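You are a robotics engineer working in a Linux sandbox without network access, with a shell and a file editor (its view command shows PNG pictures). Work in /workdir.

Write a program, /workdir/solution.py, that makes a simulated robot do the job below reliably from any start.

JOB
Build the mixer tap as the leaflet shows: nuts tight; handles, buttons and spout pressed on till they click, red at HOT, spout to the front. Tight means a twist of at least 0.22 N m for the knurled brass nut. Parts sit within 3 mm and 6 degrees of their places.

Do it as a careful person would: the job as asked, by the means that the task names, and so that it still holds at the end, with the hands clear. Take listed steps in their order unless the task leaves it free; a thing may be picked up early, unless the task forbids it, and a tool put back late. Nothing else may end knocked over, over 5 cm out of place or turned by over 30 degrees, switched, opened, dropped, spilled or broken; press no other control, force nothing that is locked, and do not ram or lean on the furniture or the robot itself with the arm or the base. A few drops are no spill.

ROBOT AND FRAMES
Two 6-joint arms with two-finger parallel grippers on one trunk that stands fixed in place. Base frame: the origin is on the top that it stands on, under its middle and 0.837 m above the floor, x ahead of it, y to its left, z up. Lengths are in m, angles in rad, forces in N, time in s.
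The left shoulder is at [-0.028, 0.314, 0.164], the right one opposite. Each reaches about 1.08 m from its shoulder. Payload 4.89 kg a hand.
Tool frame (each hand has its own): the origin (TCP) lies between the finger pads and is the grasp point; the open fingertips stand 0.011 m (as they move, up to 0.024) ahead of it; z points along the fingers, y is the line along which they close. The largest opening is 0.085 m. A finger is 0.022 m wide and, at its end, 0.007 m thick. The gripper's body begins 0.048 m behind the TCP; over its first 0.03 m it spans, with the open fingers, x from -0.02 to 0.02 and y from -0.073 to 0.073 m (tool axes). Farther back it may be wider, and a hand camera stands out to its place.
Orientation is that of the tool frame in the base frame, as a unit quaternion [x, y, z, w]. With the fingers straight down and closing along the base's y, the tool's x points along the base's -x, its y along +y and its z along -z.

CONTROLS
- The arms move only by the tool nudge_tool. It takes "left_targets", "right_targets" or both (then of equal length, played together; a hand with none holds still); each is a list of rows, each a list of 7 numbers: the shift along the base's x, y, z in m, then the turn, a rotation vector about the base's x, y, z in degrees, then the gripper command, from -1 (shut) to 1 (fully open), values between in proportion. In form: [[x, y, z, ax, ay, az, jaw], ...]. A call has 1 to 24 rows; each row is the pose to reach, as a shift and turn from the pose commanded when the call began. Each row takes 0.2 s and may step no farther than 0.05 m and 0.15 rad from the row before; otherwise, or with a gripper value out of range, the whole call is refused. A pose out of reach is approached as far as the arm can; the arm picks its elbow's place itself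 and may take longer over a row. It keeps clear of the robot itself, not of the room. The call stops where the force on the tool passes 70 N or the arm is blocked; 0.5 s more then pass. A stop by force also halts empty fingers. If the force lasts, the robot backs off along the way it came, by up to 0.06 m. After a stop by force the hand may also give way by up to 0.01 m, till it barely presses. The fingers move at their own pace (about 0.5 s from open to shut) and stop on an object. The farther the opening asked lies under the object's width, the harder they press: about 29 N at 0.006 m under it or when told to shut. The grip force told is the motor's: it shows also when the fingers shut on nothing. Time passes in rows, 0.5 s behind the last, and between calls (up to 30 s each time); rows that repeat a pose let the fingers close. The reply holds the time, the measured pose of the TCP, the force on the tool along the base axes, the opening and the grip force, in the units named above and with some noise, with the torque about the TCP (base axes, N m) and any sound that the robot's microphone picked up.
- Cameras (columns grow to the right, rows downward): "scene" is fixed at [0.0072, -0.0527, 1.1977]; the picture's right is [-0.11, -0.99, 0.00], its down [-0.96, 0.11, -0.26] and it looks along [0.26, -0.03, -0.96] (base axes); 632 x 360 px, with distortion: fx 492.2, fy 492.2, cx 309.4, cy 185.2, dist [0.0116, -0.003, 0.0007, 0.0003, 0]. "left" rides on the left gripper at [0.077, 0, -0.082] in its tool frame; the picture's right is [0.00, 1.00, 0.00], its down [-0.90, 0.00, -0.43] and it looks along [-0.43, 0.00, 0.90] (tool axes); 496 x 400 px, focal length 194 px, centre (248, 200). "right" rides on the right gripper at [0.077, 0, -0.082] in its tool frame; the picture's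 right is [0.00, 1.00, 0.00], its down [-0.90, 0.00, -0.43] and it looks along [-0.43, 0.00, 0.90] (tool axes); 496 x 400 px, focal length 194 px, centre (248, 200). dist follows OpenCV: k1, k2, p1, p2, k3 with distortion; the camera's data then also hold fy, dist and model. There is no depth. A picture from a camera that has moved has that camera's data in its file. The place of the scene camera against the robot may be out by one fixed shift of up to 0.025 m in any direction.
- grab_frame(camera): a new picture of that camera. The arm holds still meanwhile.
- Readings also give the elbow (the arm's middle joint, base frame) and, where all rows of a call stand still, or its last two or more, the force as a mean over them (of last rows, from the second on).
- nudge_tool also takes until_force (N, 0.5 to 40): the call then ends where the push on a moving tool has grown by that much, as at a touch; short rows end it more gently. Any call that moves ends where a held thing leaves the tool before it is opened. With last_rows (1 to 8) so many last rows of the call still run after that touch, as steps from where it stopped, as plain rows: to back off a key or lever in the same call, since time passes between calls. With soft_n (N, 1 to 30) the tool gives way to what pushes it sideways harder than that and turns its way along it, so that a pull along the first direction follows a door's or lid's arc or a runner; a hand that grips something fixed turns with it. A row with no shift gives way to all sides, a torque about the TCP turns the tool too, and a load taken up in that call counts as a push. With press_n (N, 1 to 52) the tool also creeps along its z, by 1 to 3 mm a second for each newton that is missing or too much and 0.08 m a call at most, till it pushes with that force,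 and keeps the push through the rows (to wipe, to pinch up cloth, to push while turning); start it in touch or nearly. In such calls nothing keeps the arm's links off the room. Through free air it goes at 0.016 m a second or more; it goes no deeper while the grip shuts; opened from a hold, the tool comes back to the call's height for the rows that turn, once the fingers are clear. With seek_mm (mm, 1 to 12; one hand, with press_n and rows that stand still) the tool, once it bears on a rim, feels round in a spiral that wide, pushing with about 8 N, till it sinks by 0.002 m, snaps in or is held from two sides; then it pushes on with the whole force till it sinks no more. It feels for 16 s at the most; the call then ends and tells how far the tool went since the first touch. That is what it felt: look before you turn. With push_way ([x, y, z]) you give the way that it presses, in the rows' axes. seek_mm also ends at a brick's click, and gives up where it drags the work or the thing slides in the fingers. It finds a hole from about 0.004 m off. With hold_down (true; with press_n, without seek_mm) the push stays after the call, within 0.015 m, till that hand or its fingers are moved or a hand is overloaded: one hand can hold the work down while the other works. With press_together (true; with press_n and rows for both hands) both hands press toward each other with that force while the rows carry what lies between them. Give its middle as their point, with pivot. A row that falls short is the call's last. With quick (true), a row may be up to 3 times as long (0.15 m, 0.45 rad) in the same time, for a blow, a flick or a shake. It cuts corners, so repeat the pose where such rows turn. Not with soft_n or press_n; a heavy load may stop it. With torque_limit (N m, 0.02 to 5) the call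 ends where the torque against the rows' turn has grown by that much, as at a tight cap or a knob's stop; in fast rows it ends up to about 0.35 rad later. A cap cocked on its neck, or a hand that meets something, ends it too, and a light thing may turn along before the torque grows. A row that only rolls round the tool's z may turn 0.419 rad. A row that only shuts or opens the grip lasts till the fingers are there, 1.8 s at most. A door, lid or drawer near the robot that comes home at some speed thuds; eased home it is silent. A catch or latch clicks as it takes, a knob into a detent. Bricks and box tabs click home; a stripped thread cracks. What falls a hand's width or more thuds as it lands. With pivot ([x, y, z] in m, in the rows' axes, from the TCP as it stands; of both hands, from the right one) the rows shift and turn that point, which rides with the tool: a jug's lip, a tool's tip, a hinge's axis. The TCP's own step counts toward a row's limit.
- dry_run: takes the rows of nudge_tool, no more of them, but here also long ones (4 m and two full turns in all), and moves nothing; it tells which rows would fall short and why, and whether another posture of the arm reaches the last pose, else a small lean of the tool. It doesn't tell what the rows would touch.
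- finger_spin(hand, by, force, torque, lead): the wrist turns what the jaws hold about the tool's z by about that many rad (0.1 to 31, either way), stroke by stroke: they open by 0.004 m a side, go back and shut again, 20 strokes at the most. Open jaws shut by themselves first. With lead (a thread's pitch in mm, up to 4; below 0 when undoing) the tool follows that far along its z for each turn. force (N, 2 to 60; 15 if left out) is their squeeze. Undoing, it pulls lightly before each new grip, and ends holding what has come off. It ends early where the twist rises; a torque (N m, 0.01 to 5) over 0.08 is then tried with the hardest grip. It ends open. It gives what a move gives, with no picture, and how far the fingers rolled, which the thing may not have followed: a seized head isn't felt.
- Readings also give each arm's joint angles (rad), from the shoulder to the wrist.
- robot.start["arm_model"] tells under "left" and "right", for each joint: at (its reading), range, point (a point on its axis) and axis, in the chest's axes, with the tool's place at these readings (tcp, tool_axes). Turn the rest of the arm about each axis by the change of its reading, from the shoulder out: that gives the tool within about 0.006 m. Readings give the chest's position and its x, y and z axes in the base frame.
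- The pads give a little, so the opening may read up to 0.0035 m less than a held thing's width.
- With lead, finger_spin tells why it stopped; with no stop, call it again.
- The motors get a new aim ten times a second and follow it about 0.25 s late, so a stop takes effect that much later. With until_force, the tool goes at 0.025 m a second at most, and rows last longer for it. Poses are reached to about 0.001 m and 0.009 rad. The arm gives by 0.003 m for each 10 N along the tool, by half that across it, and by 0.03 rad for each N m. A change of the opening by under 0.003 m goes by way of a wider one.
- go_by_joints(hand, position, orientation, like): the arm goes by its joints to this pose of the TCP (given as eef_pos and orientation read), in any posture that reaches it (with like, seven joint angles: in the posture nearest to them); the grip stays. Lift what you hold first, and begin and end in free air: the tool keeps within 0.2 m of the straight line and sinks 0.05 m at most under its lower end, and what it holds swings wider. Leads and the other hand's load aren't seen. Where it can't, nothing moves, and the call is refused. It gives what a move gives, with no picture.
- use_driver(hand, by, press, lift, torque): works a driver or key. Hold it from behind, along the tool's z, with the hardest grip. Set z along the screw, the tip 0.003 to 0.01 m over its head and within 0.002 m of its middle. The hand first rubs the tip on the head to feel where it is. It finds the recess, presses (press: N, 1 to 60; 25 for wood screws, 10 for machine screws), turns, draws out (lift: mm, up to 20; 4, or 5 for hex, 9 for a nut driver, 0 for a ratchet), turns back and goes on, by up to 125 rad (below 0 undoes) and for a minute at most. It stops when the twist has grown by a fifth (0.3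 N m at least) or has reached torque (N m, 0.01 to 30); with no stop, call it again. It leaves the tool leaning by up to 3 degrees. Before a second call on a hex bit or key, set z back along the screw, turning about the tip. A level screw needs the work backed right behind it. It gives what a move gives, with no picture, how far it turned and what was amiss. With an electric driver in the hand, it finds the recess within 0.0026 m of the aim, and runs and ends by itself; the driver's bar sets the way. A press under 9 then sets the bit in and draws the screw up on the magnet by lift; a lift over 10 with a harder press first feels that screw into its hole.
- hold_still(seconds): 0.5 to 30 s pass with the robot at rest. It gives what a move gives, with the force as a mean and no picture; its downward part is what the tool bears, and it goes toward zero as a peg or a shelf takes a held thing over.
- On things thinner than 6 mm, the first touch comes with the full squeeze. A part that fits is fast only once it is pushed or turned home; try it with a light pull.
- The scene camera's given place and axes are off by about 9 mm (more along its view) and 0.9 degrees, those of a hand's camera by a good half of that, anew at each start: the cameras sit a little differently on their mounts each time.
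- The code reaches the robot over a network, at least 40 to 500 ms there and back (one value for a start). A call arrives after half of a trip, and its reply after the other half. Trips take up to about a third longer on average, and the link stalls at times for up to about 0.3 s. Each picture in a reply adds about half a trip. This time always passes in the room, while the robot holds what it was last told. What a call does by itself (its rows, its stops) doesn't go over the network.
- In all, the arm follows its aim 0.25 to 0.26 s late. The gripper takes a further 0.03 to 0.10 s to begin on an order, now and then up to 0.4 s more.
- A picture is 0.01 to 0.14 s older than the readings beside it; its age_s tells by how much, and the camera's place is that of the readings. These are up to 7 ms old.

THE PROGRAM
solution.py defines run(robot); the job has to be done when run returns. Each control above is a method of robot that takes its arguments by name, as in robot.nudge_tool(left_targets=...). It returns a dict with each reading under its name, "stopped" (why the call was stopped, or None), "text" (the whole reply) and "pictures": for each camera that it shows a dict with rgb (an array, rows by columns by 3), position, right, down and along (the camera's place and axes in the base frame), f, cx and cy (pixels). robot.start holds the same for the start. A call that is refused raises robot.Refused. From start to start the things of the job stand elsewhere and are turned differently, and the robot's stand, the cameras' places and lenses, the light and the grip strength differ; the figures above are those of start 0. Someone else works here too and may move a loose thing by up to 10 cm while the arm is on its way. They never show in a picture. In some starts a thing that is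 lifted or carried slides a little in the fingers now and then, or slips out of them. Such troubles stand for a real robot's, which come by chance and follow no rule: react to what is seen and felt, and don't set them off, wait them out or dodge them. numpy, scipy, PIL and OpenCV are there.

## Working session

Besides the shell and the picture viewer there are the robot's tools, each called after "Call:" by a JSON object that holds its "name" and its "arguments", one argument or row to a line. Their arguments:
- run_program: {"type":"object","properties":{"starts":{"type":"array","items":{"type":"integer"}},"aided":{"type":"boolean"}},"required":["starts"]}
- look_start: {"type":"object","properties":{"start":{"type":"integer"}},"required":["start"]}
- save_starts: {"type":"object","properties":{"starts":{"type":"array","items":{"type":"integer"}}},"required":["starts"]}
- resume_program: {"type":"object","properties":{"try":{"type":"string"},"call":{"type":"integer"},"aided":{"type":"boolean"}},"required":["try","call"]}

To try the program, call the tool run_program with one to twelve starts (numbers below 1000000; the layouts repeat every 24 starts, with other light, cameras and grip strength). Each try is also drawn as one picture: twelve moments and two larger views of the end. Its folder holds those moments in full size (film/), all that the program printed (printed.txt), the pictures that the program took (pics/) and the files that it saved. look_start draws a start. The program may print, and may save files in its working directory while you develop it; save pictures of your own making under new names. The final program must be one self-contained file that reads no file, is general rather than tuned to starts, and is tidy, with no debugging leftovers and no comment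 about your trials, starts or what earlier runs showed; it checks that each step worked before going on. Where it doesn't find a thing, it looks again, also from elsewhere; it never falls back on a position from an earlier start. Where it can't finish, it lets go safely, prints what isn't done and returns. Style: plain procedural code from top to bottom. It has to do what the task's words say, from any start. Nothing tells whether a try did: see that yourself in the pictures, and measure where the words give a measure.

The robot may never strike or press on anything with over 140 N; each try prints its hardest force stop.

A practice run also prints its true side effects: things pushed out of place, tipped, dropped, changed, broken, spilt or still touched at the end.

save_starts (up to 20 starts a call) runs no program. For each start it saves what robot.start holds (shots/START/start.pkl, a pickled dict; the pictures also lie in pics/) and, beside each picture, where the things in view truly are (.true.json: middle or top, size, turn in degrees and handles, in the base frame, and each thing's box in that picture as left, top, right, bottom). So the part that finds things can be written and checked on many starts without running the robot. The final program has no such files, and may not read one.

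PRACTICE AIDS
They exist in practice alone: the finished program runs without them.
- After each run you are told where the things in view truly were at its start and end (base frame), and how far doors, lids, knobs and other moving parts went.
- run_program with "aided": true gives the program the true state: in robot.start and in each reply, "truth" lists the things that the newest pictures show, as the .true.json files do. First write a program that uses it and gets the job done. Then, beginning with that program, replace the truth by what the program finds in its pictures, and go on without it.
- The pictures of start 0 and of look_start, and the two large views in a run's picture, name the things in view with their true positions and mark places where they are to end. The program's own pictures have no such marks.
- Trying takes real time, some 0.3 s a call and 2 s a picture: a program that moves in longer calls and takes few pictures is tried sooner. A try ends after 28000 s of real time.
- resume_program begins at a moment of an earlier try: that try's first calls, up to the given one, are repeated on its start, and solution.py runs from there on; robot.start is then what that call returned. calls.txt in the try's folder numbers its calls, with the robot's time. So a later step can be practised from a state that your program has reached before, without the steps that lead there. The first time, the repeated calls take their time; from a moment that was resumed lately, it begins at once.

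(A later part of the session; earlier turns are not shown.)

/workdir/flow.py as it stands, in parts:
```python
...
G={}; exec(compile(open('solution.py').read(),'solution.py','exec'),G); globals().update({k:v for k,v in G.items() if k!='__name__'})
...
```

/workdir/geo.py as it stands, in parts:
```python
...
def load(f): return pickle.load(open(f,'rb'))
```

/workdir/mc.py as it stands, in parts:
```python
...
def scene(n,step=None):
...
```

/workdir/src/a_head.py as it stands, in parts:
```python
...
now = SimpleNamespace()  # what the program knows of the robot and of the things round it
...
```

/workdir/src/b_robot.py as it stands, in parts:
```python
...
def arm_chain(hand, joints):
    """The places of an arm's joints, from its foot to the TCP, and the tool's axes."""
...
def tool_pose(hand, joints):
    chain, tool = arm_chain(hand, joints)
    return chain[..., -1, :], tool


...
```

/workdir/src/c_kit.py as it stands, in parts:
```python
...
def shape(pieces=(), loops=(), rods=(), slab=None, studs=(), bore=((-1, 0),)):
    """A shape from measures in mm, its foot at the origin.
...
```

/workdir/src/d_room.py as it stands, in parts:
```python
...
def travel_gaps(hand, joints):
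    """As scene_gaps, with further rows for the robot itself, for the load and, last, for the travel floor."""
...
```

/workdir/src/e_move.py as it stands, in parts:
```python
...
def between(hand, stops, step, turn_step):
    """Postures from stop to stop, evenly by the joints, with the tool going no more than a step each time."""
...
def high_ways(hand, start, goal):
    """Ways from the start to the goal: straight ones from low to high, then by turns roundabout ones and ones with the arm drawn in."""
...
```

```bash
cd /workdir && cat src/j_grip.py
```

```text
# ---------------------------------------------------------------- choosing a grip

# For each kind (mm): its width in the fingers, how near to its foot they may come, and the top of the band that they can hold.
GRIPS = {kind: np.array(measures) * MM for kind, measures in {
    "seal": (18, 1.5, 3.5), "cartridge": (17.8, 12.5, 26), "riser": (15, 55, 100), "nut": (35.4, 3, 15), "cover": (44, 5, 19),
    "handle": (37, 9, 22), "hub": (18, 0, 9), "red button": (17.6, 2.5, 9), "blue button": (17.6, 2.5, 9), "spring": (24, 30, 60),
    "collar": (28, 2.5, 10), "spout": (16, 52, 85)}.items()}
ENOUGH_ROOM, LEAST_ROOM, RELEASE, MOST_LEAN = 0.005, 0.002, 0.009, 62 * DEG
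# The tilts (degrees) at which a part may be let go, with their drawbacks: it stands, drops onto its foot, or lies ready to be stood up.
LAYINGS = {"cartridge": [(0, 0), (14, 0.001)], "riser": [(0, 0)], "spring": [(0, 0)], "spout": [], "handle": [(0, 0), (16, 0.001), (62, 0.01), (78, 0.011)]}
SQUAT_LAYINGS = [(0, 0), (15, 0.0005), (32, 0.0015), (78, 0.01), (93, 0.011)]


def hold_for(part):
    """What the fingers take hold of: the part, or the hub of a handle that lies upside down."""
    return "hub" if part.kind == "handle" and tilt_of(part.axes) > 100 * DEG else part.kind


def grip_poses(hold, lean, ahead, rise, step=15):
    """Tool poses in a part's frame, from each side that it allows; the fingertips' middle is ahead of its axis by so much."""
    width, low, _ = GRIPS[hold]
    between_arms = range(45, 360, 90)
    sides = np.array({"handle": between_arms, "hub": between_arms, "spout": (0, 180, 90, 270)}.get(hold, range(0, 360, step))) * DEG
    tools = pointing(sides, lean)
    tips = heading(sides) * ahead * np.sign(lean) + UP * (low + rise + PAD_HALF_WIDTH * abs(np.sin(lean)))
    return tips - tools[..., 2] * tip_reach(width), tools


def grips_for(part, deep=False):
    """The ways to hold a part as (drawback, lean, ahead, rise), best first; if deep, also those that reach past its foot.

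    The drawback counts against the room round the hand.
    """
    width, low, top = GRIPS[hold_for(part)]
    axis, tilt, grips = np.arange(low, top, 0.2 * MM)[:, None] * UP, tilt_of(part.axes), []
    leans = np.array([0, 7, 15, 25, 35, 45, 60, 75, 90, 105, 120, 135, 180]) * DEG
    for lean, ahead, rise in itertools.product([*leans, *-leans[1:-1]], np.array([0, 3.5, 7] + [-3.5] * deep) * MM,
                                               np.array([0, 3, 12] + [-3, -6, -9] * deep) * MM):
        tcps, tools = grip_poses(hold_for(part), lean, ahead, rise)
        on_pad = (axis - tcps[0]) @ tools[0]
        held = ((abs(on_pad[:, 0]) < PAD_HALF_WIDTH) & (on_pad[:, 2] < tip_reach(width))).sum() * 0.2 * MM / min(top - low, 0.012)
        slant = abs(abs(lean) - tilt)
        if held > 0.5 and (lean or not ahead) and slant < MOST_LEAN and (part.kind != "cartridge" or abs(lean) < 91 * DEG):
            awkward = 0.003 * slant ** (2 if tilt > 1 else 1) + 0.006 * abs(lean) * (hold_for(part) == "handle") + 0.0003 * (lean < 0)
            grips.append((awkward + 0.003 * (1 - min(held, 1)) + 0.05 * (abs(ahead) + abs(rise)), lean, ahead, rise))
    return sorted(grips)


def room_for(hand, joints, width, parts):
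    """For each posture, the room round the hand and the arm; -1 where it meets the robot."""
    return np.where(robot_gap(hand, joints, width, PARKED[other(hand)]) > 0, np.min(scene_gaps(hand, joints, width, parts), 0), -1)


def obstacles(parts, handled):
    """These things; those being handled are known best, so the hand may come nearer to them."""
    shrunk = [thing(part.kind, part.origin, part.axes) for part in handled]
    for part in shrunk:
        part.shape = SimpleNamespace(**{**vars(part.shape), "balls": part.shape.balls - [0, 0, 0, 0.003]})
    return [part for part in parts if not any(part is each for each in handled)] + shrunk


def approaches(hand, part, poses, width, parts, height=0.08):
    """These grips on a part, each with the arm's posture and the least room on the way straight down from this much higher."""
    axes = frame_about(part.axes[:, 2]) if is_round(part) else part.axes
    tcps, tools, rises = part.origin + poses[0] @ axes.T, axes @ poses[1], np.array([0, 0.01, 0.025, *np.linspace(0.045, height, 3)])
    joints = joints_for(hand, tcps[:, None] + rises[:, None] * UP, np.repeat(tools[:, None], len(rises), 1))
    fair = (abs(np.diff(joints, axis=1)) < 0.6).all((1, 2)) & (tools[:, 2, 2] < np.where(tcps[:, 2] > 0.17, 0.05, -0.45))
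    rooms = np.where(fair & (abs(tools[:, 2, 1]) < (0.18 if is_round(part) else 0.55)), 2 * ENOUGH_ROOM, -1.0)
    for k in range(len(rises)):
        clear = rooms > LEAST_ROOM
        if clear.any():
            rooms[clear] = np.minimum(rooms[clear], room_for(hand, joints[clear, k], width, parts))
    return SimpleNamespace(tcps=tcps, tools=tools, rolls=np.nan_to_num(joints[:, 0, 5]), joints=np.nan_to_num(joints[:, 0]),
                           rooms=np.where(rooms > LEAST_ROOM, rooms, -1))


def stack_under(place):
    return [part for part in now.tap[1:] if length(level(part.origin - place)) < 0.02]


def top_over(place):
    """The height of what stands at a place."""
    return max([place[2]] + [part.origin[2] + part.shape.height for part in stack_under(place)])


def holds(part, deep=False):
    """Each way to hold a part with each hand and opening, as (drawback, hand, opening, grip)."""
    width = GRIPS[hold_for(part)][0]
    return [(drawback + 0.0005 * (hand != now.busy) + 0.0015 * (spare < 0.01), hand, width + spare, tuple(grip))
            for drawback, *grip in grips_for(part, deep) for hand in (now.busy, other(now.busy)) for spare in (0.014, 0.008)]


def ways_to_take(part, hand, opening, grip):
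    """The approaches to a part in this grip; the room counts for less where one like it has failed."""
    ways = approaches(hand, part, grip_poses(hold_for(part), *grip), opening, obstacles(things(), [part]))
    for tcp, tool in now.failed:
        alike = (length(ways.tcps - tcp) < 0.012) & (dot(ways.tools, tool).sum(1) > 2.8)
        ways.rooms[alike] = np.minimum(ways.rooms[alike], ENOUGH_ROOM) - 0.004
    return ways


def out_from_neck(tools):
    """In the spout's frame, the level shift that takes a finger out from under its neck; none where the neck runs between the fingers."""
    return -0.028 * unit(level(tools[..., 2])) * (abs(tools[..., 0, 1:2]) > 0.5)


def ways_to_seat(hand, poses, seat, parts):
    drop, parts = max(0.08, top_over(seat.origin) + 0.03 - seat.origin[2]), obstacles(parts, stack_under(seat.origin))
    ways = [approaches(hand, shifted(seat, 0.002 * UP), (poses[0] + shift, poses[1]), GRIPS[seat.kind][0] + RELEASE, parts, drop)
            for shift in [0] + [out_from_neck(poses[1])] * (seat.kind == "spout")]
    ways[0].rooms = np.minimum(ways[0].rooms, ways[-1].rooms)
    return ways[0]


def plan_fitting(part, seat):
    """The hand, opening and tool poses with the most room for taking a part up and putting it on its seat; None if there are none."""
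    best, least = None, -0.1
    for drawback, hand, opening, grip in holds(part):
        drawback += 0.02 * max(abs(grip[0]) - MOST_LEAN, 0)
        if ENOUGH_ROOM - drawback <= least or abs(grip[0]) > (91 * DEG if part.kind == "spout" else MOST_LEAN):
            continue
        takes = ways_to_take(part, hand, opening, grip)
        if takes.rooms.max() - drawback <= least:
            continue
        puts = ways_to_seat(hand, grip_poses(part.kind, *grip), seat, without(things(), part))
        rooms = np.minimum(takes.rooms[:, None], puts.rooms)
        if part.kind == "spout":
            rooms = np.where(np.eye(4), rooms - [0, 0.0005, 0.003, 0.003], -1)
        rolls = abs(takes.rolls[:, None] - puts.rolls) + abs(takes.rolls[:, None] - joints_of(hand)[5])
        merits = 5 * np.minimum(rooms, ENOUGH_ROOM) + takes.rooms[:, None] + puts.rooms - 0.0005 * rolls
        i, j = np.unravel_index(merits.argmax(), merits.shape)
        if min(rooms[i, j], ENOUGH_ROOM) - drawback > least:
            least = min(rooms[i, j], ENOUGH_ROOM) - drawback
            best = SimpleNamespace(part=part, hand=hand, opening=opening, grip=grip, merit=least, tcp=takes.tcps[i], tool=takes.tools[i],
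                                   last_tool=puts.tools[j], to_seat=True)
    return best


def free_spots(part):
    """Clear, flat places between the tray and the tap or on the tray, the roomier and nearer first."""
    corners = now.tray.origin + (now.tray.shape.slab * [[1, 1, 0], [-1, 1, 0], [-1, -1, 0], [1, -1, 0]]) @ now.tray.axes.T
    hull = cv2.convexHull(np.float32([*corners, now.tap[0].origin])[:, :2].copy())
    spots = np.array([cell for cell in CELLS[::4, ::4].reshape(-1, 3) if cv2.pointPolygonTest(hull, tuple(cell[:2]), True) > 0.02])
    balls = balls_of(without(things(), part))
    gaps = cdist(spots[:, :2], balls[:, :2]) - balls[:, 3]
    merits = np.minimum(gaps.min(1), 0.045) + 0.3 * np.minimum(gaps[:, balls[:, 2] > 0.02].min(1), 0.1) - 0.03 * length(spots - part.origin)
    merits[(gaps.min(1) < 0.024) | on_slab(now.tap[0], spots) | (room_gap(spots + 0.1 * UP) < 0.08)] = -1
    chosen = []
    for k in np.argsort(-merits):
        if merits[k] > -1 and len(chosen) < 4 and all(length(level(spots[k] - spot)) > 0.05 for spot in chosen):
            chosen.append(spots[k] + ground_height(spots[k]) * UP)
    return chosen


def opening_to_lay(load, width):
    """How wide the fingers open to let go of a load that may topple; a handle's arms must fall past them."""
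    return max(width + 0.014, 0.056 * (load.kind == "handle"))


def ways_to_lay(hand, load, width, lean, spot, parts):
    """The approaches, one for each heading, that put a load's middle on a spot with the tool at this lean; and how far it then drops."""
    tools, balls = pointing(np.arange(24) * 15 * DEG, lean), balls_of([load])
    bottom, tips = (balls[:, :3] @ tools[0, 2] - balls[:, 3]).min(), (hand_corners(width) @ tools[0, 2]).min()
    height = -min(bottom, tips - 0.002)
    ways = approaches(hand, thing(load.kind, spot), (height * UP - level(tools @ middle_of(load)), tools), opening_to_lay(load, width), parts)
    cramped = ball_gap(carried(ways.tcps, tools, balls[:, :3]), balls[:, 3], balls_near(parts, spot[None], 0.12)) < 0.008
    ways.rooms[cramped], ways.drop = -1, height + bottom
    return ways


def room_to_stand_up(lying, spot, parts):
    """For parts that lie on a spot with their tops toward these headings, whether a hand can come at them from that side."""
    tools = pointing(lying, -50 * DEG)
    poses = 0.012 * UP - tools[..., 2] * 0.024, tools
    return np.any([approaches(hand, thing("seal", spot), poses, 0.05, parts).rooms > 0 for hand in HANDS], 0)


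def plan_relay(part):
    """A move that stands an awkward part on a free spot, or else lays it there so that it can be stood up next; None if there is none."""
    tilt, spots, parts, width = tilt_of(part.axes), free_spots(part), without(things(), part), GRIPS[hold_for(part)][0]
    layings = [(end * DEG, cost) for end, cost in LAYINGS.get(part.kind, SQUAT_LAYINGS) if end == 0 or end * DEG < tilt - 0.25 * (end > 45)]
    layings += [(tilt, 0.02)] * bool(tilt > 0.7)
    options = [(drawback + cost + 0.003 * (abs(grip[0]) - end) ** 2, np.copysign(1, grip[0]) * (abs(grip[0]) - end), end, hand, opening, grip)
               for drawback, hand, opening, grip in holds(part, bool(part.shape.height < 0.04)) for end, cost in layings]
    best, least, known = None, -0.1, {}
    for drawback, lean, end, hand, opening, grip in sorted(options):
        if ENOUGH_ROOM - drawback <= least or abs(lean) > MOST_LEAN:
            continue
        if (hand, opening, grip) not in known:
            known[hand, opening, grip] = ways_to_take(part, hand, opening, grip)
        takes = known[hand, opening, grip]
        i = (takes.rooms - 0.0002 * abs(takes.rolls - joints_of(hand)[5])).argmax()
        load = shifted(part, -takes.tools[i].T @ takes.tcps[i], takes.tools[i].T)
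        for spot in spots:
            if min(takes.rooms[i], ENOUGH_ROOM) - drawback > least:
                puts = ways_to_lay(hand, load, width, lean, spot, parts)
                if 0.7 < end < 2 and puts.rooms.max() > 0:
                    puts.rooms[~room_to_stand_up(bearing(puts.tools @ load.axes[:, 2]), spot, parts)] = -1
                j = (puts.rooms - 0.0005 * abs(puts.rolls - takes.rolls[i])).argmax()
                merit = min(takes.rooms[i], puts.rooms[j], ENOUGH_ROOM) - drawback - 0.2 * puts.drop
                if merit > least:
                    least, best = merit + 0.0005, SimpleNamespace(part=part, hand=hand, opening=opening, grip=grip, to_seat=False,
                                                                  tcp=takes.tcps[i], tool=takes.tools[i], last_tcp=puts.tcps[j], last_tool=puts.tools[j])
    return best


def plan_dragging(part):
    """For a part that the fingers can't get round: a hand's pose with the shut fingertips on it, and a shift that frees it."""
    balls, parts, shifts = balls_of([part]), without(things(), part), ring(0.04, 0, 16)
    tops = balls[:, :3] + balls[:, 3:] * UP
    tops = tops[tops[:, 2] > tops[:, 2].max() - 0.005]
    top = tops.mean(0) if is_round(part) else tops[length(level(tops - middle_of(part))).argmin()]
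    around = balls_of(parts)
    around = around[around[:, 2] > balls[:, 2].min() + 0.002]
    gaps = np.array([ball_gap(balls[:, :3] + share * shifts[:, None], balls[:, 3], around) for share in (0.15, 0.5, 1)]).T
    merits = np.minimum(gaps, [0.003, 0.005, 0.04]) @ [5, 3, 1] - 0.2 * length(top + shifts - (now.tray.origin + now.tap[0].origin) / 2)
    for shift, lean, hand in itertools.product(shifts[np.argsort(-merits)[:8]], np.array([0, 15, -15]) * DEG, (now.busy, other(now.busy))):
        tools = pointing(np.arange(24) * 15 * DEG, lean)
        poses = PAD_HALF_WIDTH * abs(np.sin(lean)) * UP - tools[..., 2] * tip_reach(0), tools
        ways = [approaches(hand, thing("seal", top + share * shift), poses, 0, parts) for share in (0, 0.5, 1)]
        rooms = np.min([way.rooms for way in ways], 0)
        best = (rooms - 0.0005 * abs(ways[0].rolls - joints_of(hand)[5])).argmax()
        if rooms[best] > 0:
            return SimpleNamespace(part=part, hand=hand, tcp=ways[0].tcps[best], tool=tools[best], shift=shift)
    return None


def plan_turning(nut):
    """The hand and the tool poses round a nut's foot, clockwise, of the longest stroke that there is room for."""
    best, most, parts = None, 0, obstacles(things(), stack_under(nut.origin)[:1] + [nut])
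    for lean, hand in itertools.product(np.array([0, 27, 35, -27, -35]) * DEG, (now.busy, other(now.busy))):
        ease = 1 - 0.3 * abs(lean) - 0.1 * (hand != now.busy)
        if 11 * ease > most:
            tcps, tools = grip_poses("nut", lean, 0.004, 0, step=10)
            ways = approaches(hand, nut, (tcps[::-1], tools[::-1]), GRIPS["nut"][0] + RELEASE, parts, top_over(nut.origin) - 0.03)
            roomy = ways.rooms > 0.0035
            onward = roomy & np.roll(roomy, -1) & (abs(np.roll(ways.joints, -1, 0) - ways.joints) < 0.45).all(1)
            counts = np.array([np.append(np.roll(onward, -first), False).argmin() for first in range(36)])
            first, count = counts.argmax(), counts.max()
            if count >= 4 and min(count, 11) * ease > most:
                stroke = (first + max(count - 12, 0) // 2 + np.arange(min(count, 12) + 1)) % 36
                most, best = min(count, 11) * ease, (hand, ways.tcps[stroke] - nut.origin, ways.tools[stroke])
    if not best:
        raise Trouble("there is no room to turn the nut")
    return best
```

```bash
cd /workdir && grep -n "KEEP_OUT = " -A2 old/src_038/d_room.py; python3 - <<'E'
import pickle,numpy as np
L=pickle.load(open('layouts.pkl','rb'))
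print(type(L), len(L))
x=L[0] 
print(type(x), [ (t if isinstance(t,str) else t.get('name')) for t in x][:60])
E
ls runs | tail -14; cat t64.py | head -40
```

```text
6:KEEP_OUT = np.array([[(0.68, -2, -1), (2, 2, 2)], [(0.36, -2, 0.64), (2, 2, 2)], [(0, 0.6, -1), (2, 2, 2)],
7-                     [(0.48, 0.2, -1), (2, 0.5, 0.4)], [(-0.15, -2, -1), (2, -0.77, 0.26)], [(-0.15, -2, -1), (0.06, -0.6, 0.14)]])
8-LEAFLET_LEAN, LEAFLET_LENGTH, LEAFLET_WIDTH = 36 * DEG, 0.328, 0.42
<class 'dict'> 24
<class 'list'> ['bell cover', 'bell cover', 'black collar', 'blue button', 'coil spring', 'cross handle', 'cross handle', 'knurled brass nut', 'knurled brass nut', 'knurled brass nut', 'mixer body', 'orange seal', 'orange seal', 'orange seal', 'red button', 'riser pipe', 'valve cartridge', 'valve cartridge']
037_start358
037_start359
038_start481
038_start485
038_start486
038_start487
038_start488
038_start489
038_start490
038_start492
038_start493
038_start494
038_start496
038_start497
# replay "no clear way" cases
from rest import *
def setarm(h,q):
    tcp,tool=tool_pose(h,q); r=dict(now.reading); r[h+'_eef_pos']=tcp; r[h+'_orientation']=Rotation.from_matrix(tool).as_quat(); r[h+'_joint angles']=np.insert(q,2,0); now.reading=r; now.aim[h]=(tcp,tool)
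def tryroute(h,start,goal):
    t=time.time(); print('  gaps start',travel_gaps(h,start[None])[:,0]*1e3,'goal',travel_gaps(h,goal[None])[:,0]*1e3, goal)
    try: s=route(h,start,goal); print('  ok',len(s),[np.round(tool_pose(h,q)[0],2).tolist() for q in s],'%.1fs'%(time.time()-t))
    except Trouble as e:
        print('  FAIL %.1fs'%(time.time()-t))
        need=travel_gaps(h,np.array([start,goal])).min(1,keepdims=True)-0.003
        for k,s in enumerate(high_ways(h,start,goal)):
            if k in (0,3,6,10):
                g=travel_gaps(h,between(h,s,0.013,0.117))-need; print('    ',k,g.min(1)*1e3,g.min(0).argmin(),g.shape[1])
if __name__=='__main__':
    restore(view_at('037',338,1818)); now.load=None
    tryroute('left',joints_of('left'),PARKED['left'])
    for st,t,kind in ((354,819,'nut'),(357,2317,'cover')):
        restore(view_at('037',st,t)); now.load=None; setarm('left',PARKED['left'])
        part=max(loose(kind),key=lambda p:p.origin[0]); p=plan_fitting(part,seat_of(kind,2 if kind=='nut' else 1,0.05)); print(st,p.hand,p.grip,p.tcp)
        now.jaw[p.hand]=p.opening
        top=lowest_clear(p.hand,p.tcp,p.tool); tryroute(p.hand,joints_of(p.hand),joints_for(p.hand,top,p.tool))
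```

```bash
cd /workdir && python3 - <<'E'
import pickle,numpy as np,glob
np.set_printoptions(precision=3,suppress=True)
L=pickle.load(open('layouts.pkl','rb'))
for n in range(24):
    d={t['name']:t for t in L[n]}
    print(n,'riser',np.array(d['riser pipe']['centre'])[:2] if 'riser pipe' in d else None,'body',np.array(d['mixer body']['centre'])[:2],d['mixer body']['yaw'], 'spout', np.array(d['swan neck']['centre'])[:2] if 'swan neck' in d else None)
E
grep -i -h "leant\|lean" runs/038_start494/*.txt | grep -v "plan\|turning" | head -8 | cut -c1-300; ls runs/038_start494 | grep -v "^s[0-9]"; cat rest.py | head -60
```

```text
0 riser [ 0.442 -0.38 ] body [ 0.263 -0.043] 22.0 spout None
1 riser [ 0.392 -0.38 ] body [ 0.341 -0.046] -104.0 spout [ 0.392 -0.484]
2 riser [ 0.432 -0.427] body [ 0.421 -0.139] 76.0 spout [ 0.438 -0.531]
3 riser [ 0.443 -0.43 ] body [ 0.344 -0.124] 93.0 spout None
4 riser [ 0.392 -0.38 ] body [ 0.322 -0.103] -94.0 spout [ 0.392 -0.484]
5 riser [ 0.442 -0.33 ] body [ 0.337 -0.049] -89.0 spout None
6 riser [ 0.442 -0.33 ] body [ 0.224 -0.008] 112.0 spout None
7 riser [ 0.443 -0.33 ] body [ 0.423 -0.061] -59.0 spout None
8 riser [ 0.442 -0.28 ] body [0.288 0.097] -34.0 spout None
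9 riser [ 0.442 -0.33 ] body [0.315 0.   ] -4.0 spout [ 0.442 -0.434]
10 riser [ 0.442 -0.33 ] body [0.329 0.029] -178.0 spout [ 0.442 -0.434]
11 riser [ 0.442 -0.33 ] body [0.248 0.023] -175.0 spout [ 0.442 -0.434]
12 riser [ 0.443 -0.33 ] body [ 0.257 -0.015] -30.0 spout None
13 riser [ 0.44  -0.347] body [ 0.281 -0.027] 34.0 spout None
14 riser [ 0.442 -0.43 ] body [ 0.327 -0.119] -94.0 spout None
15 riser [ 0.442 -0.43 ] body [ 0.287 -0.129] -98.0 spout None
16 riser [ 0.442 -0.33 ] body [ 0.212 -0.005] -171.0 spout None
17 riser [ 0.442 -0.43 ] body [ 0.396 -0.096] -101.0 spout None
18 riser [ 0.442 -0.43 ] body [ 0.289 -0.072] -43.0 spout None
19 riser [ 0.443 -0.43 ] body [ 0.371 -0.144] 2.0 spout None
20 riser [ 0.393 -0.38 ] body [ 0.249 -0.123] 1.0 spout [ 0.393 -0.484]
21 riser [ 0.442 -0.33 ] body [ 0.357 -0.038] -97.0 spout None
22 riser [ 0.442 -0.33 ] body [0.368 0.009] 177.0 spout None
23 riser [ 0.442 -0.43 ] body [ 0.318 -0.111] 7.0 spout None
[73 163s]    . nudge left 24  [260.9 168.8 297.5] F [-0.3, 0.0, 0.1] w 0.0323   {'stopped': 'stopped in row 8 (left hand): the arm was blocked (forearm on something outside); the commanded pose is now the measured one', 'the left forearm leant on something, up to 128 N': '', 'hardest press of base, 
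[74 168s]    . nudge left 16  [ 248.4 -336.   107.3] F [0.0, 0.6, 0.3] w 0.0323   {'the left forearm leant on something, up to 33 N': '', 'hardest press of base, trunk or arm so far': '90 N', 'stops so far': '1'}
[1190 2390s]    . nudge left 24  [240.8  59.1 321.7] F [-0.2, 0.3, -0.7] w 0.0301   {'stopped': 'stopped in row 14 (left hand): the arm was blocked (forearm on something outside); the commanded pose is now the measured one', 'the left forearm leant on something, up to 66 N': '', 'hardest press of ba
calls.txt
film.png
log.txt
printed.txt
solution.py
# restore(view file): the program's state as it was when that view was taken
from dev import *
def restore(f, nviews=1):
    d=os.path.dirname(f); fs=sorted(glob.glob(d+'/s[0-9]*.pkl')); k=fs.index(f)
    vs=[loadview(g) for g in fs[k-nviews+1:k+1]]; p=load(f)
    class R: start=vs[-1].read
    begin(R); T=vs[-1].things; now.tray=T[0]
    n=1+p['ntap'] if 'ntap' in p else 1+max(i for i,t in enumerate(T) if i>0 and (t.kind in('plate','socket') or t.origin[2]>0.04 and min(length(level(t.origin-s.origin)) for s in T[2:5])<0.004 and all(u.kind in('plate','socket') or u.origin[2]>0.04 for u in T[1:i])))
    now.tap,now.loose=T[1:n],T[n:]; now.busy=vs[-1].hand
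    S=p if 'tint' in p else load(f"cache/state_{d.split('start')[1]}.pk")
    now.tint={h:np.array(t,np.float32) for h,t in S['tint'].items()}; now.leaflet=tuple(np.array(x) for x in S['leaflet'])
    now.mount[now.busy]=p['mount']; now.mount.update(p.get('mounts',{})); now.jaw={h:width_of(h) for h in HANDS}
    return vs
def views_of(run,start): return sorted(glob.glob(f'runs/{run}_start{start}/s[0-9]*.pkl'))
def logof(run,start): return open(f'runs/{run}_start{start}/log.txt').read().split('\n')
def view_at(run,start,t):
    """file of the last view taken at or before clock t"""
    r=None
    for l in logof(run,start):
        m=re.match(r'\[\d+ (\d+)s\]    view (s\d+_\w+)',l)
        if m and int(m.group(1))<=t: r=m.group(2)
    return f'runs/{run}_start{start}/{r}.pkl'
KIND={'orange seal':'seal','valve cartridge':'cartridge','bell cover':'cover','riser pipe':'riser','coil spring':'spring','black collar':'collar','knurled brass nut':'nut','cross handle':'handle','swan neck':'spout','mixer body':'plate','blue parts board':'tray'}
def truths(vs,kind):
    T={}
    for v in vs:
        for t in v.truth or []:
            if KIND.get(t['name'],t['name'])==kind: T[tuple(np.round(t['centre'],2))]=([int(round(x*1000)) for x in t['centre']],t['tilt'],t['yaw'])
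    return list(T.values())
def show(vs,centre,parts=(),half=50,size=260,text=''):
    return [zoom(v,centre,np.vstack([np.zeros((0,3))]+[outline(v,[p])[0] for p in parts]),half=half,size=size,text=text) for v in vs]
```

```bash
cd /workdir && cat src/h_find.py
```

```text
# ---------------------------------------------------------------- finding things

# Poses of each hand for looking over the whole top: x, y, z, yaw and lean (degrees).
LOOKOUTS = {"right": [(0.31, -0.54, 0.21, -170, 0), (0.37, -0.43, 0.22, -100, 0), (0.48, -0.38, 0.22, -45, -5), (0.47, -0.54, 0.22, 15, -10),
                      (0.36, -0.53, 0.22, 70, -10), (0.42, -0.26, 0.22, 0, 0), (0.43, -0.12, 0.23, 45, 10), (0.33, -0.04, 0.21, 100, -15),
                      (0.27, -0.12, 0.2, 170, 25), (0.3, -0.28, 0.21, 160, 0)],
            "left": [(0.28, 0.06, 0.21, 30, -15), (0.43, 0.03, 0.23, -20, 10), (0.4, -0.16, 0.22, -60, 0), (0.26, -0.3, 0.2, -90, 10),
                     (0.27, -0.2, 0.2, -160, 0), (0.25, 0.02, 0.2, -175, 25), (0.32, -0.05, 0.21, -110, -15)]}


CELLS = np.array([[(x, y, 0.0) for y in np.arange(-0.72, 0.27, 0.003)] for x in np.arange(-0.07, 0.68, 0.003)])

# Colours against the counter's (brightness, red over green, green over blue) and how far they stray.
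BRASS, CHROME = ((-0.7, 0.35, 1.35), (0.9, 0.25, 0.5)), ((-0.4, -0.05, -0.05), (0.9, 0.3, 0.45))
COLOURS = {"seal": ((-0.6, 1.13, 0.33), (0.9, 0.25, 0.25)), "red button": ((-0.6, 1.8, -0.05), (0.9, 0.35, 0.25)),
           "blue button": ((-0.4, -0.72, -1.15), (0.9, 0.28, 0.3)), "nut": BRASS, "cartridge": BRASS,
           "collar": ((-1.3, -0.03, -0.08), (0.6, 0.2, 0.3)), "tray": ((-0.5, -0.37, -0.58), (0.7, 0.15, 0.2)),
           "plate": ((-0.75, -0.08, -0.15), (0.5, 0.12, 0.15)), "red dot": ((-0.5, 1.5, 0), (0.8, 0.45, 0.3))}

# How each kind of part may rest, likeliest first: its tilt and the step between the headings to try (degrees).
RESTS = {"seal": [(0, 360), (90, 36)], "red button": [(0, 360), (180, 360), (90, 30)], "blue button": [(0, 360), (180, 360), (90, 30)],
         "nut": [(0, 360), (25, 45), (180, 360), (90, 30)], "cartridge": [(0, 360), (101.5, 15), (77.5, 15)],
         "collar": [(0, 360), (25, 45), (90, 36)], "riser": [(0, 360), (93, 8)], "spout": [(0, 10), (92, 10), (-92, 10)],
         "handle": [(0, 52), (49.5, 15), (153, 15)], "spring": [(0, 360), (90, 24)], "cover": [(0, 360), (20, 45), (180, 360), (105, 30)]}
HOLE_SHADE = 0.32
ON_PEDESTALS, REVERSIBLE = ("seal", "red button", "blue button"), ("seal", "collar", "spring")
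LEAST_LIKENESS = {"seal": (0.6, 0.4), "red button": (0.6, 0.3), "blue button": (0.5, 0.25), "nut": (0.58, 0.3), "cartridge": (0.45, 0.35),
                  "collar": (0.55, 0.25), "riser": (0.46, 0.35), "spout": (0.45, 0.5), "handle": (0.39, 0.6), "spring": (0.44, 0.65),
                  "cover": (0.42, 0.7)}  # of a part's edges and of its colour


def look_over(hand):
    """Views of the whole top; each later round takes them from a little elsewhere."""
    views = []
    for lookout in LOOKOUTS[hand]:
        *tcp, yaw, lean = lookout + now.chance.uniform(-1, 1, 5) * [0.02, 0.02, 0.015, 20, 5] * bool(now.tint)
        views += views_from(hand, np.array(tcp), pointing(yaw * DEG, lean * DEG))
    return views


def likeness(view, colours, kind):
    mean, stray = np.float32(COLOURS.get(kind, CHROME))
    return np.exp(-0.5 * (((colours - now.tint[view.hand] - mean) / stray) ** 2).sum(-1))


def worth(view, points):
    """How much a view tells about these places."""
    return in_sight(view, points, 0.003) * np.clip(1 - (length(points - view.place) / 0.6) ** 2, 0, 1)


def cell_worth(view):
    if view.cells is None:
        view.cells = cv2.resize(worth(view, CELLS[::4, ::4] + 0.015 * UP), CELLS.shape[1::-1])
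    return view.cells


def best_views(views, place, count=6):
    worths = [worth(view, place[None])[0] for view in views]
    return [views[k] for k in np.argsort(worths)[::-1][:count] if worths[k] > 0]


def counter_tint(views):
    return np.median(np.vstack([sample(view.planes, project(view, CELLS))[(cell_worth(view) > 0.5) & (abs(CELLS[..., 0] - 0.28) < 0.22)]
                                for view in views]), 0)


def colour_map(views, kind, height):
    """For each cell, how much of this colour the views see at that height over it."""
    total = sum(cell_worth(view) * likeness(view, sample(view.planes, project(view, CELLS + height * UP)), kind) for view in views)
    return total / (sum(cell_worth(view) for view in views) + 0.15)


def at_cells(image, points):
    return sample(image.astype(np.float32), (points[..., 1::-1] - CELLS[0, 0, 1::-1]) / 0.003)


def peaks(image, count, apart=0.02):
    rows, columns = np.nonzero((image == maximum_filter(image, int(apart / 0.003) * 2 + 1)) & (image > 0))
    order = np.argsort(-image[rows, columns])[:count]
    return list(zip(rows[order], columns[order]))


def find_leaflet(points):
    """The block behind the leaflet's face, from the points matched on it."""
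    face = points[(points[:, 0] > 0.42) & (points[:, 2] > 0.012)]
    feet = face[:, 0] - face[:, 2] * np.tan(LEAFLET_LEAN)
    if len(face) < 20:
        return now.leaflet
    foot = feet[(abs(feet[:, None] - feet) < 0.003).sum(1).argmax()]
    low, high = np.percentile(face[abs(feet - foot) < 0.004, 1], [1, 99])
    return leaflet_block(np.array([foot, (low + high) / 2, 0]), 2 * LEAFLET_WIDTH - min(high - low + 0.03, LEAFLET_WIDTH))


def find_tray(views):
    blue = cv2.morphologyEx(np.uint8(colour_map(views, "tray", 0.01) > 0.35), cv2.MORPH_OPEN, np.ones((3, 3)))
    count, labels, sizes, _ = cv2.connectedComponentsWithStats(blue)
    if count < 2:
        raise Trouble("the tray is not to be seen")
    centre, (wide, long), angle = cv2.minAreaRect(np.float32(CELLS[labels == 1 + sizes[1:, 4].argmax()][:, :2]))
    tray = thing("tray", [*centre, 0], turn(UP * wrap((angle + 90 * (wide > long)) * DEG, np.pi)))
    (tray,), score = fit(views, [tray], [EX, EY], [UP], blurs=(4, 2, 1))
    if score < 0.3:
        raise Trouble("the tray is not to be seen")
    return tray


def body_at(centre, axes):
    return [thing("plate", centre, axes)] + [thing("socket", centre + axes[:, 0] * k * SOCKET_SPACING, axes) for k in (-1, 0, 1)]


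def find_body(views):
    """The plate, its x from HOT to COLD, and the three sockets; found by the plate's dark face and its two dots."""
    red, blue, dark = (colour_map(views, kind, 0.013) for kind in ("red dot", "blue button", "plate"))
    face = np.array([(x, y, 0) for x in np.linspace(-0.11, 0.11, 12) for y in (-0.05, 0.046)])
    spins = turn(np.arange(0, 360, 1.5)[:, None] * DEG * UP)
    guesses = []
    for cell in peaks(cv2.GaussianBlur(red, (0, 0), 1.5), 40):
        centres = CELLS[cell] - spins @ RED_DOT
        scores = at_cells(dark, carried(centres, spins, face)).mean(1) * at_cells(blue, carried(centres, spins, ring(0.004, 0, 5) + BLUE_DOT)).mean(1)
        guesses.append((scores.max() * min(red[cell], 0.15), centres[scores.argmax()], spins[scores.argmax()]))
    score, centre, axes = max(guesses, key=lambda guess: guess[0], default=(0, None, None))
    if score > 0.002:
        body, score = fit(best_views(views, centre, 8), body_at(centre, axes), [EX, EY], [UP], blurs=(3, 1.5, 1, 0.7))
    if score < 0.3:
        raise Trouble("the mixer body is not to be seen")
    return body


def on_slab(slab, points):
    return (abs((points - slab.origin) @ slab.axes)[..., :2] < slab.shape.slab[:2]).all(-1)


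def ground_height(points):
    return np.maximum(*(on_slab(slab, points) * slab.shape.slab[2] for slab in (now.tray, now.tap[0])))


def support_height(kind, points):
    """The height at which a part of this kind stands at these places."""
    pedestals = now.tray.origin + PEDESTALS * MM @ now.tray.axes.T
    raised = (length(level(points[..., None, :] - pedestals)).min(-1) < 0.012) & (kind in ON_PEDESTALS)
    return np.where(raised, pedestals[0, 2], ground_height(points))


def edge_maps(view):
    """For twelve directions, how much clearer than usual thereabouts an edge lies at or beside each pixel."""
    if view.edges is None:
        uu, uv, vv = dot(view.du, view.du), dot(view.du, view.dv), dot(view.dv, view.dv)
        maps = []
        for c, s, _ in np.float32(ring(1, 0, 24)[:12]):
            across = np.maximum(c * c * uu + 2 * c * s * uv + s * s * vv, 0)
            edge = np.maximum(np.sqrt(across) - 1.5 * np.sqrt(np.maximum(uu + vv - across, 0)), 0)
            maps.append(cv2.dilate(edge / (edge + 0.05), np.ones((3, 3))))
        view.edges = np.int8(100 * (np.array(maps) - 0.6 * cv2.GaussianBlur(np.mean(maps, 0), (0, 0), 4)))
    return view.edges


def edge_map(views, part, where, heights):
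    """For the cells where it may be, how well the part's outline lies on edges with its middle over the cell."""
    total, weight = np.zeros(where.shape), np.full(where.shape, 0.3)
    rows, columns = np.nonzero(where)
    tiles = rows // 40 * 100 + columns // 40
    for tile in np.unique(tiles):
        cells = rows[tiles == tile], columns[tiles == tile]
        places = CELLS[cells] + heights[cells][:, None] * UP
        centre = places.mean(0)
        for view in sorted(views, key=lambda view: -cell_worth(view)[cells].mean())[:5]:
            points, normals = outline(view, [shifted(part, centre - level(middle_of(part)))], rough=True)
            pick = np.linspace(0, len(points) - 1, min(len(points), 48)).astype(int)
            local = np.float32((points[pick] - centre) @ view.axes) + np.float32((places - view.place) @ view.axes)[:, None]
            u, v = (np.rint(view.centre[k] + view.f * local[..., k] / np.maximum(local[..., 2], 0.01)).astype(int) for k in (0, 1))
            maps, bins = edge_maps(view), np.rint(bearing(normals[pick]) / np.pi * 12).astype(int) % 12
            total[cells] += cell_worth(view)[cells] * maps[bins, np.clip(v, 0, maps.shape[1] - 1), np.clip(u, 0, maps.shape[2] - 1)].mean(1)
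            weight[cells] += cell_worth(view)[cells]
    return total / weight / 100


def resting(kind, tilt, yaw):
    """A part at rest on the counter with this tilt; a tilted handle leans on two of its arms."""
    axes = turn(UP * yaw) @ turn(EX * tilt) @ turn(UP * np.pi / 4 * (kind == "handle"))
    balls = balls_of([thing(kind, np.zeros(3), axes)])
    return thing(kind, -UP * (balls[:, 2] - balls[:, 3]).min(), axes)


def colour_match(views, part):
    points = balls_of([part])[:, :3]
    if is_round(part):
        points += 0.25 * (middle_of(part) - points)
    seen = [likeness(view, sample(view.planes, project(view, points)[None])[0], part.kind)[in_sight(view, points)] for view in views]
    return np.concatenate(seen + [[0]]).mean()


def is_round(part):
    return not part.shape.rods


def is_lying(part):
    return tilt_of(part.axes) > 35 * DEG


def rests_upended(part):
    return (180, 360) in RESTS[part.kind]


def shows_hole(views, button):
    """Whether the hole in a button's foot shows on its top, darker than the rim; None where glare would hide it."""
    top, plain = middle_of(button) + 0.005 * UP, False
    for view in views:
        if in_sight(view, top + ring(0.007, 0, 6)).all():
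            middle, rim = sample(view.planes, project(view, top + np.array([ring(0.0025, 0, 12), ring(0.0064, 0, 12)]))).mean(1)
            if rim[0] - middle[0] > HOLE_SHADE:
                return True
            plain |= likeness(view, rim, button.kind) > 0.12
    return False if plain else None


def right_way_up(views, part, others, blurs):
    """A part that lies flat, fitted the way up that the views speak for, and how well it fits."""
    hinges = [UP] * (not is_round(part))
    fits = [fit(views, [guess], [EX, EY], hinges, others, blurs) for guess in [part] + [upended(part)] * rests_upended(part)]
    if part.shape is BUTTON:
        other_way = shows_hole(views, fits[0][0][0]) == (part.axes[2, 2] > 0)
    else:
        other_way = fits[-1][1] > fits[0][1] + 0.022
    (part,), score = fits[-1 if other_way else 0]
    return part, score


def measure(views, part, others, blurs=(2, 1.5, 1, 0.7)):
    """A loose part's pose by the views and how well that fits them; at rest on its support where that fits as well."""
    spins, choices = [] if is_round(part) else [part.axes[:, 2]], []
    if 45 * DEG < tilt_of(part.axes) < 160 * DEG:
        (part,), score = fit(views, [part], [EX, EY], [UP], others, (3, *blurs))
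        choices.append((score, part))
    (free,), score = fit(views, [part], [EX, EY, UP], [*part.axes.T[:2], *spins], others, blurs)
    choices.append((score - 0.04, upended(free) if part.kind in REVERSIBLE and free.axes[2, 2] < 0 else free))
    if max(abs(part.axes[2, 2]), abs(free.axes[2, 2])) > np.cos(20 * DEG):
        axes = turn(UP * bearing(free.axes[:, 0])) if spins else np.eye(3)
        origin = level(middle_of(free) - axes @ part.shape.middle)
        upright = thing(part.kind, origin + support_height(part.kind, origin) * UP, axes)
        choices.append(right_way_up(views, upright, others, blurs[-3:])[::-1])
    score, part = max(choices, key=lambda choice: choice[0])
    return part, score


def overlap(part, others):
    """Whether the part would reach into any of the others."""
    points = balls_of([part])[:, :3]
    points = np.vstack([points, (points + middle_of(part)) / 2])
    return any(inside(other.shape, (points - other.origin) @ other.axes, 0.0015).mean() > 0.04
               or other.kind == part.kind and length(middle_of(other) - middle_of(part)) < 0.016 for other in others)


def times_doubted(part):
    return sum(each.kind == part.kind and length(middle_of(each) - middle_of(part)) < 0.015 for each in now.mirages)


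def sureness(views, part, score):
    """Over 1 where the edges and the colour speak for the part and it can be where it seems to be."""
    edges, colour = LEAST_LIKENESS[part.kind]
    balls, dots = balls_of([part]), now.tap[0].origin + np.array([RED_DOT, BLUE_DOT]) @ now.tap[0].axes.T
    clearances = balls[:, 2] - balls[:, 3] - ground_height(balls[:, :3])
    if np.percentile(clearances, 2) < -0.0045 or part.kind in ON_PEDESTALS and length(level(dots - middle_of(part))).min() < 0.008:
        return 0.0
    floats = clearances.min() > 0.0035 and ball_gap(balls[None, :, :3], balls[:, 3], balls_of(things()))[0] > 0.006
    remote = max(min(length(level(middle_of(part) - slab.origin)) for slab in (now.tray, now.tap[0])) - 0.25, 0)
    odds = 0.6 ** floats * 0.85 ** times_doubted(part) * 0.95 ** (tilt_of(part.axes) > 125 * DEG) * (1 - 0.7 * remote)
    return odds * score / edges * min(1, colour_match(views, part) / colour) ** 2


def candidates(views, kind, count, where, tilt, yaws):
    """Likely poses of parts that rest with this tilt and one of these headings, each with its sureness."""
    heights = support_height(kind, CELLS)
    poses = [resting(kind, tilt * DEG, yaw) for yaw in yaws]
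    maps, found = np.array([edge_map(views, pose, where, heights) for pose in poses]), []
    guesses = [(poses[maps[:, cell[0], cell[1]].argmax()], cell) for cell in peaks(maps.max(0), count + 12, 0.015)]
    guesses = [shifted(pose, CELLS[cell] + heights[cell] * UP - level(middle_of(pose))) for pose, cell in guesses]
    guesses = [guess for guess in guesses if not overlap(guess, things())
               and colour_match(best_views(views, middle_of(guess)), guess) > 0.5 * LEAST_LIKENESS[kind][1]]
    for guess in guesses[:count + 2]:
        near = best_views(views, middle_of(guess))
        part, score = measure(near, guess, things())
        found.append((sureness(near, part, score), part))
    return found


def find_parts(views, kind, count, where):
    """What may be parts of this kind in these cells, each with its sureness, the surest first; the search ends with so many sure ones."""
    if kind in COLOURS:
        where = where & (maximum_filter(np.max([colour_map(views, kind, height) for height in (0.008, 0.017, 0.026)], 0), 5) > 0.3)
    searches = [(where, tilt, np.arange(0, 360, step) * DEG) for tilt, step in RESTS[kind]]
    if kind in ("riser", "spout", "handle"):
        yaws = {"riser": [0], "spout": range(0, 360, 90), "handle": range(0, 90, 15)}[kind]
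        searches.insert(0, (where & on_slab(now.tray, CELLS), 0, bearing(now.tray.axes[:, 0]) + np.array(yaws) * DEG))
    found, doubtful = [], where
    for cells, tilt, yaws in searches:
        found += candidates(views, kind, count, cells & doubtful, tilt, yaws)
        chosen = []
        for sure, part in sorted(found, key=lambda pair: -pair[0]):
            if sure > 0.7 and not overlap(part, things() + [part for _, part in chosen]):
                chosen.append((sure, part))
        if len(chosen) >= count and chosen[count - 1][0] > 1.1:
            doubtful = np.any([(length(level(CELLS - middle_of(part))) < 0.025) & (sure < 1.3 or is_lying(part)) for sure, part in chosen[:count]], 0)
        if not doubtful.any():
            break
    return chosen


def likeliest_rest(views, part, score):
    """The part with its sureness; for a lying one, another way to rest at its place if that is surer."""
    sure = sureness(views, part, score)
    rivals = find_parts(views, part.kind, 1, length(level(CELLS - middle_of(part))) < 0.018) if is_lying(part) else []
    return rivals[0] if rivals and rivals[0][0] > sure + 0.04 else (sure, part)
```

```bash
cd /workdir && python3 - <<'E'
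import cv2,numpy as np,glob,pickle
ims=[cv2.imread(sorted(glob.glob(f'shots/{n}/pics/*scene.png'))[0]) for n in (14,0,6,8)]
cv2.imwrite('v/a.png',np.vstack([np.hstack(ims[:2]),np.hstack(ims[2:])]))
R=sorted(glob.glob('runs/02[56]_*'))
np.set_printoptions(precision=3,suppress=True)
for i in range(14):
    X=pickle.load(open(f'cache/things{i}.pk','rb')); print(int(R[i].split('start')[1])%24,'tray',X[0][1],'leaflet',X[-1][0],X[-1][3])
E
```

```text
0 tray [ 0.345 -0.405 -0.   ] leaflet [ 0.537 -0.199  0.   ] [0.2   0.261 0.328]
7 tray [ 0.345 -0.354  0.   ] leaflet [ 0.539 -0.108  0.   ] [0.2   0.213 0.328]
1 tray [ 0.295 -0.404  0.   ] leaflet [ 0.488 -0.159  0.   ] [0.2   0.219 0.328]
2 tray [ 0.336 -0.457  0.   ] leaflet [ 0.538 -0.208  0.   ] [0.2   0.234 0.328]
5 tray [ 0.346 -0.355  0.   ] leaflet [ 0.54  -0.111  0.   ] [0.2   0.21  0.328]
6 tray [ 0.345 -0.355 -0.   ] leaflet [ 0.539 -0.101  0.   ] [0.2   0.223 0.328]
8 tray [ 0.345 -0.304  0.   ] leaflet [ 0.538 -0.078  0.   ] [0.2   0.24  0.328]
10 tray [ 0.344 -0.355  0.   ] leaflet [ 0.538 -0.106  0.   ] [0.2   0.226 0.328]
12 tray [ 0.345 -0.355  0.   ] leaflet [ 0.539 -0.111  0.   ] [0.2   0.212 0.328]
13 tray [ 0.341 -0.364  0.   ] leaflet [ 0.537 -0.119  0.   ] [0.2   0.216 0.328]
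15 tray [ 0.345 -0.455  0.   ] leaflet [ 0.538 -0.188  0.   ] [0.2   0.242 0.328]
16 tray [ 0.345 -0.355  0.   ] leaflet [ 0.531 -0.118  0.   ] [0.2   0.212 0.328]
20 tray [ 0.296 -0.405 -0.   ] leaflet [ 0.494 -0.229  0.   ] [0.2   0.254 0.328]
22 tray [ 0.345 -0.355  0.   ] leaflet [ 0.539 -0.116  0.   ] [0.2   0.21  0.328]
```

View /workdir/v/a.png

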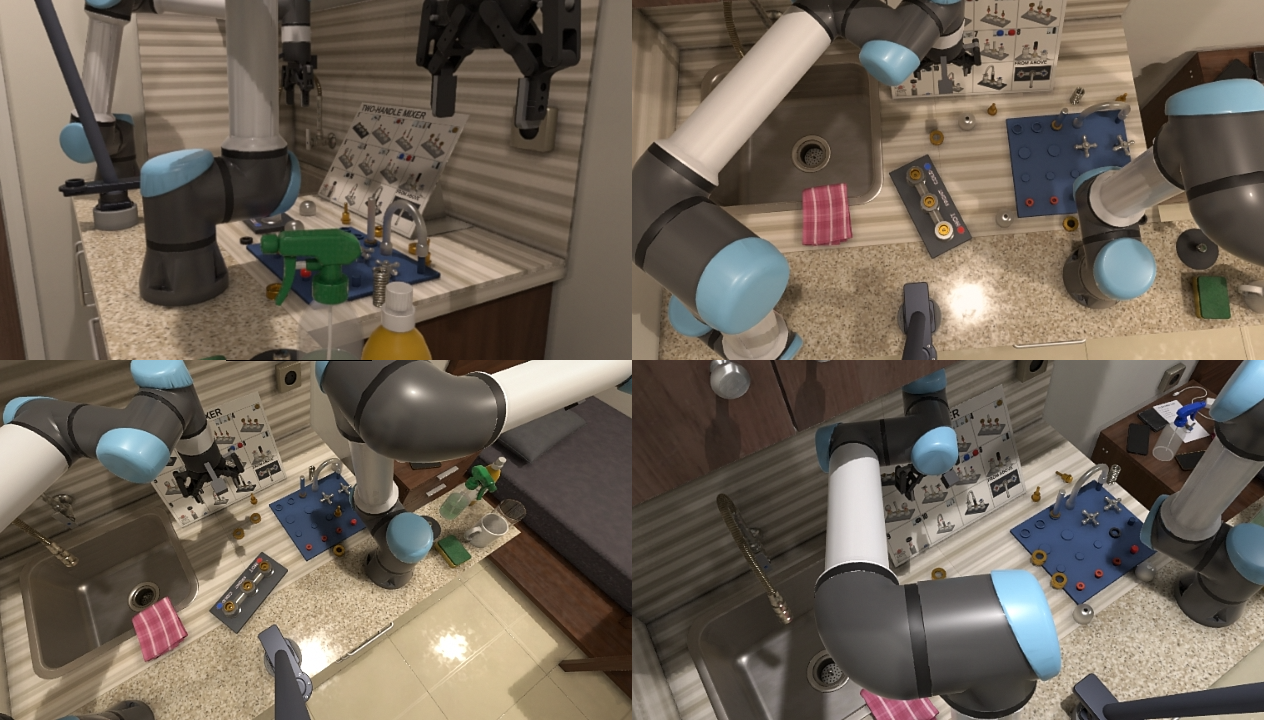

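```bash
cd /workdir && cat > t80.py <<'E'
import sys
src=open('flow.py').read().split("for i in eval")
exec(src[0])
_route=G['route']; seen=[0]
def rt(h,start,goal):
    try: return _route(h,start,goal)
    except G['Trouble']:
        np.set_printoptions(precision=2,suppress=True)
        print(h,'start',start,tool_pose(h,start)[0],'goal',goal,tool_pose(h,goal)[0], 'load',now.load and now.load.kind)
        print('  gaps start',travel_gaps(h,start[None])[:,0]*1e3,'goal',travel_gaps(h,goal[None])[:,0]*1e3)
        print('  elbow',arm_chain(h,start)[0][2:4],arm_chain(h,goal)[0][2:4])
        need=travel_gaps(h,np.array([start,goal])).min(1,keepdims=True)-0.003
        for k,s in enumerate(high_ways(h,start,goal)):
            if k in (0,3,6,10,11,12,13,14):
                g=travel_gaps(h,between(h,s,0.013,0.117))-need; print('    ',k,g.min(1)*1e3,g.min(0).argmin(),g.shape[1])
        raise SystemExit
G['route']=rt
exec("for i in eval"+src[1])
E
export OMP_NUM_THREADS=1; python3 t80.py "[5]" > /tmp/a.txt 2>&1 & python3 t80.py "[11]" > /tmp/b.txt 2>&1; wait; cat /tmp/a.txt /tmp/b.txt
```

```text
left start [ 0.81 -0.15  2.24  2.09  1.57  0.55] [0.22 0.05 0.15] goal [ 0.85 -0.18  2.3   2.12  1.57  0.59] [0.2  0.06 0.13] load nut
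  gaps start [18. 18. 18. 18. 18. 18. 18. 18. 18. 18.] goal [18.   18.   18.   18.   18.   18.   16.52 18.   18.   18.  ]
  elbow [[-0.08  0.37  0.58]
 [ 0.01  0.46  0.58]] [[-0.09  0.39  0.58]
 [ 0.01  0.47  0.58]]
     0 [ 1.43  3.    3.    3.    3.    3.   -0.06  3.    3.    3.  ] 3 5
     3 [  3.     3.     3.   -26.27   3.     3.     3.     3.     3.     3.  ] 9 16
     6 [  3.     3.     3.   -39.23   3.     3.     3.     3.     3.     3.  ] 16 30
     10 [  3.    3.    3.  -37.7   3.    3.    3.    3.    3.    3. ] 24 46
     11 [   3.      3.      3.   -124.04    3.      3.      3.      3.      3.      3.  ] 17 34
     12 [  3.     3.     3.   -37.03   3.     3.     3.     3.     3.     3.  ] 35 47
     13 [  3.     3.     3.   -31.04   3.     3.     3.     3.     3.     3.  ] 26 35
     14 [  3.     3.     3.   -68.12   3.     3.     3.     3.     3.     3.  ] 32 66
left start [ 1.03 -0.1   2.18  2.15  1.46 -1.06] [ 0.14 -0.02  0.16] goal [-0.22 -0.79  2.21  1.42  1.57 -1.79] [0.27 0.33 0.28] load None
  gaps start [18. 18. 18. 18. 18. 18. 18.] goal [18. 18. 18. 18. 18. 18. 18.]
  elbow [[-0.08  0.38  0.59]
 [ 0.03  0.45  0.59]] [[-0.2   0.22  0.46]
 [-0.23  0.35  0.46]]
     0 [ -6.37   3.     3.   -18.16   3.     3.     3.  ] 16 40
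     3 [  3.     3.     3.   -30.98   3.     3.     3.  ] 19 45
     6 [  3.    3.    3.  -36.6   3.    3.    3. ] 24 54
     10 [  3.     3.     3.   -29.59   3.     3.     3.  ] 31 70
     11 [  3.     3.     3.   -69.42   3.     3.     3.  ] 22 42
     12 [  3.     3.     3.   -21.19   3.     3.     3.  ] 19 59
     13 [  3.     3.   -15.09 -12.53   3.     3.     3.  ] 43 60
     14 [  3.     3.     3.   -52.33   3.     3.     3.  ] 28 69
```

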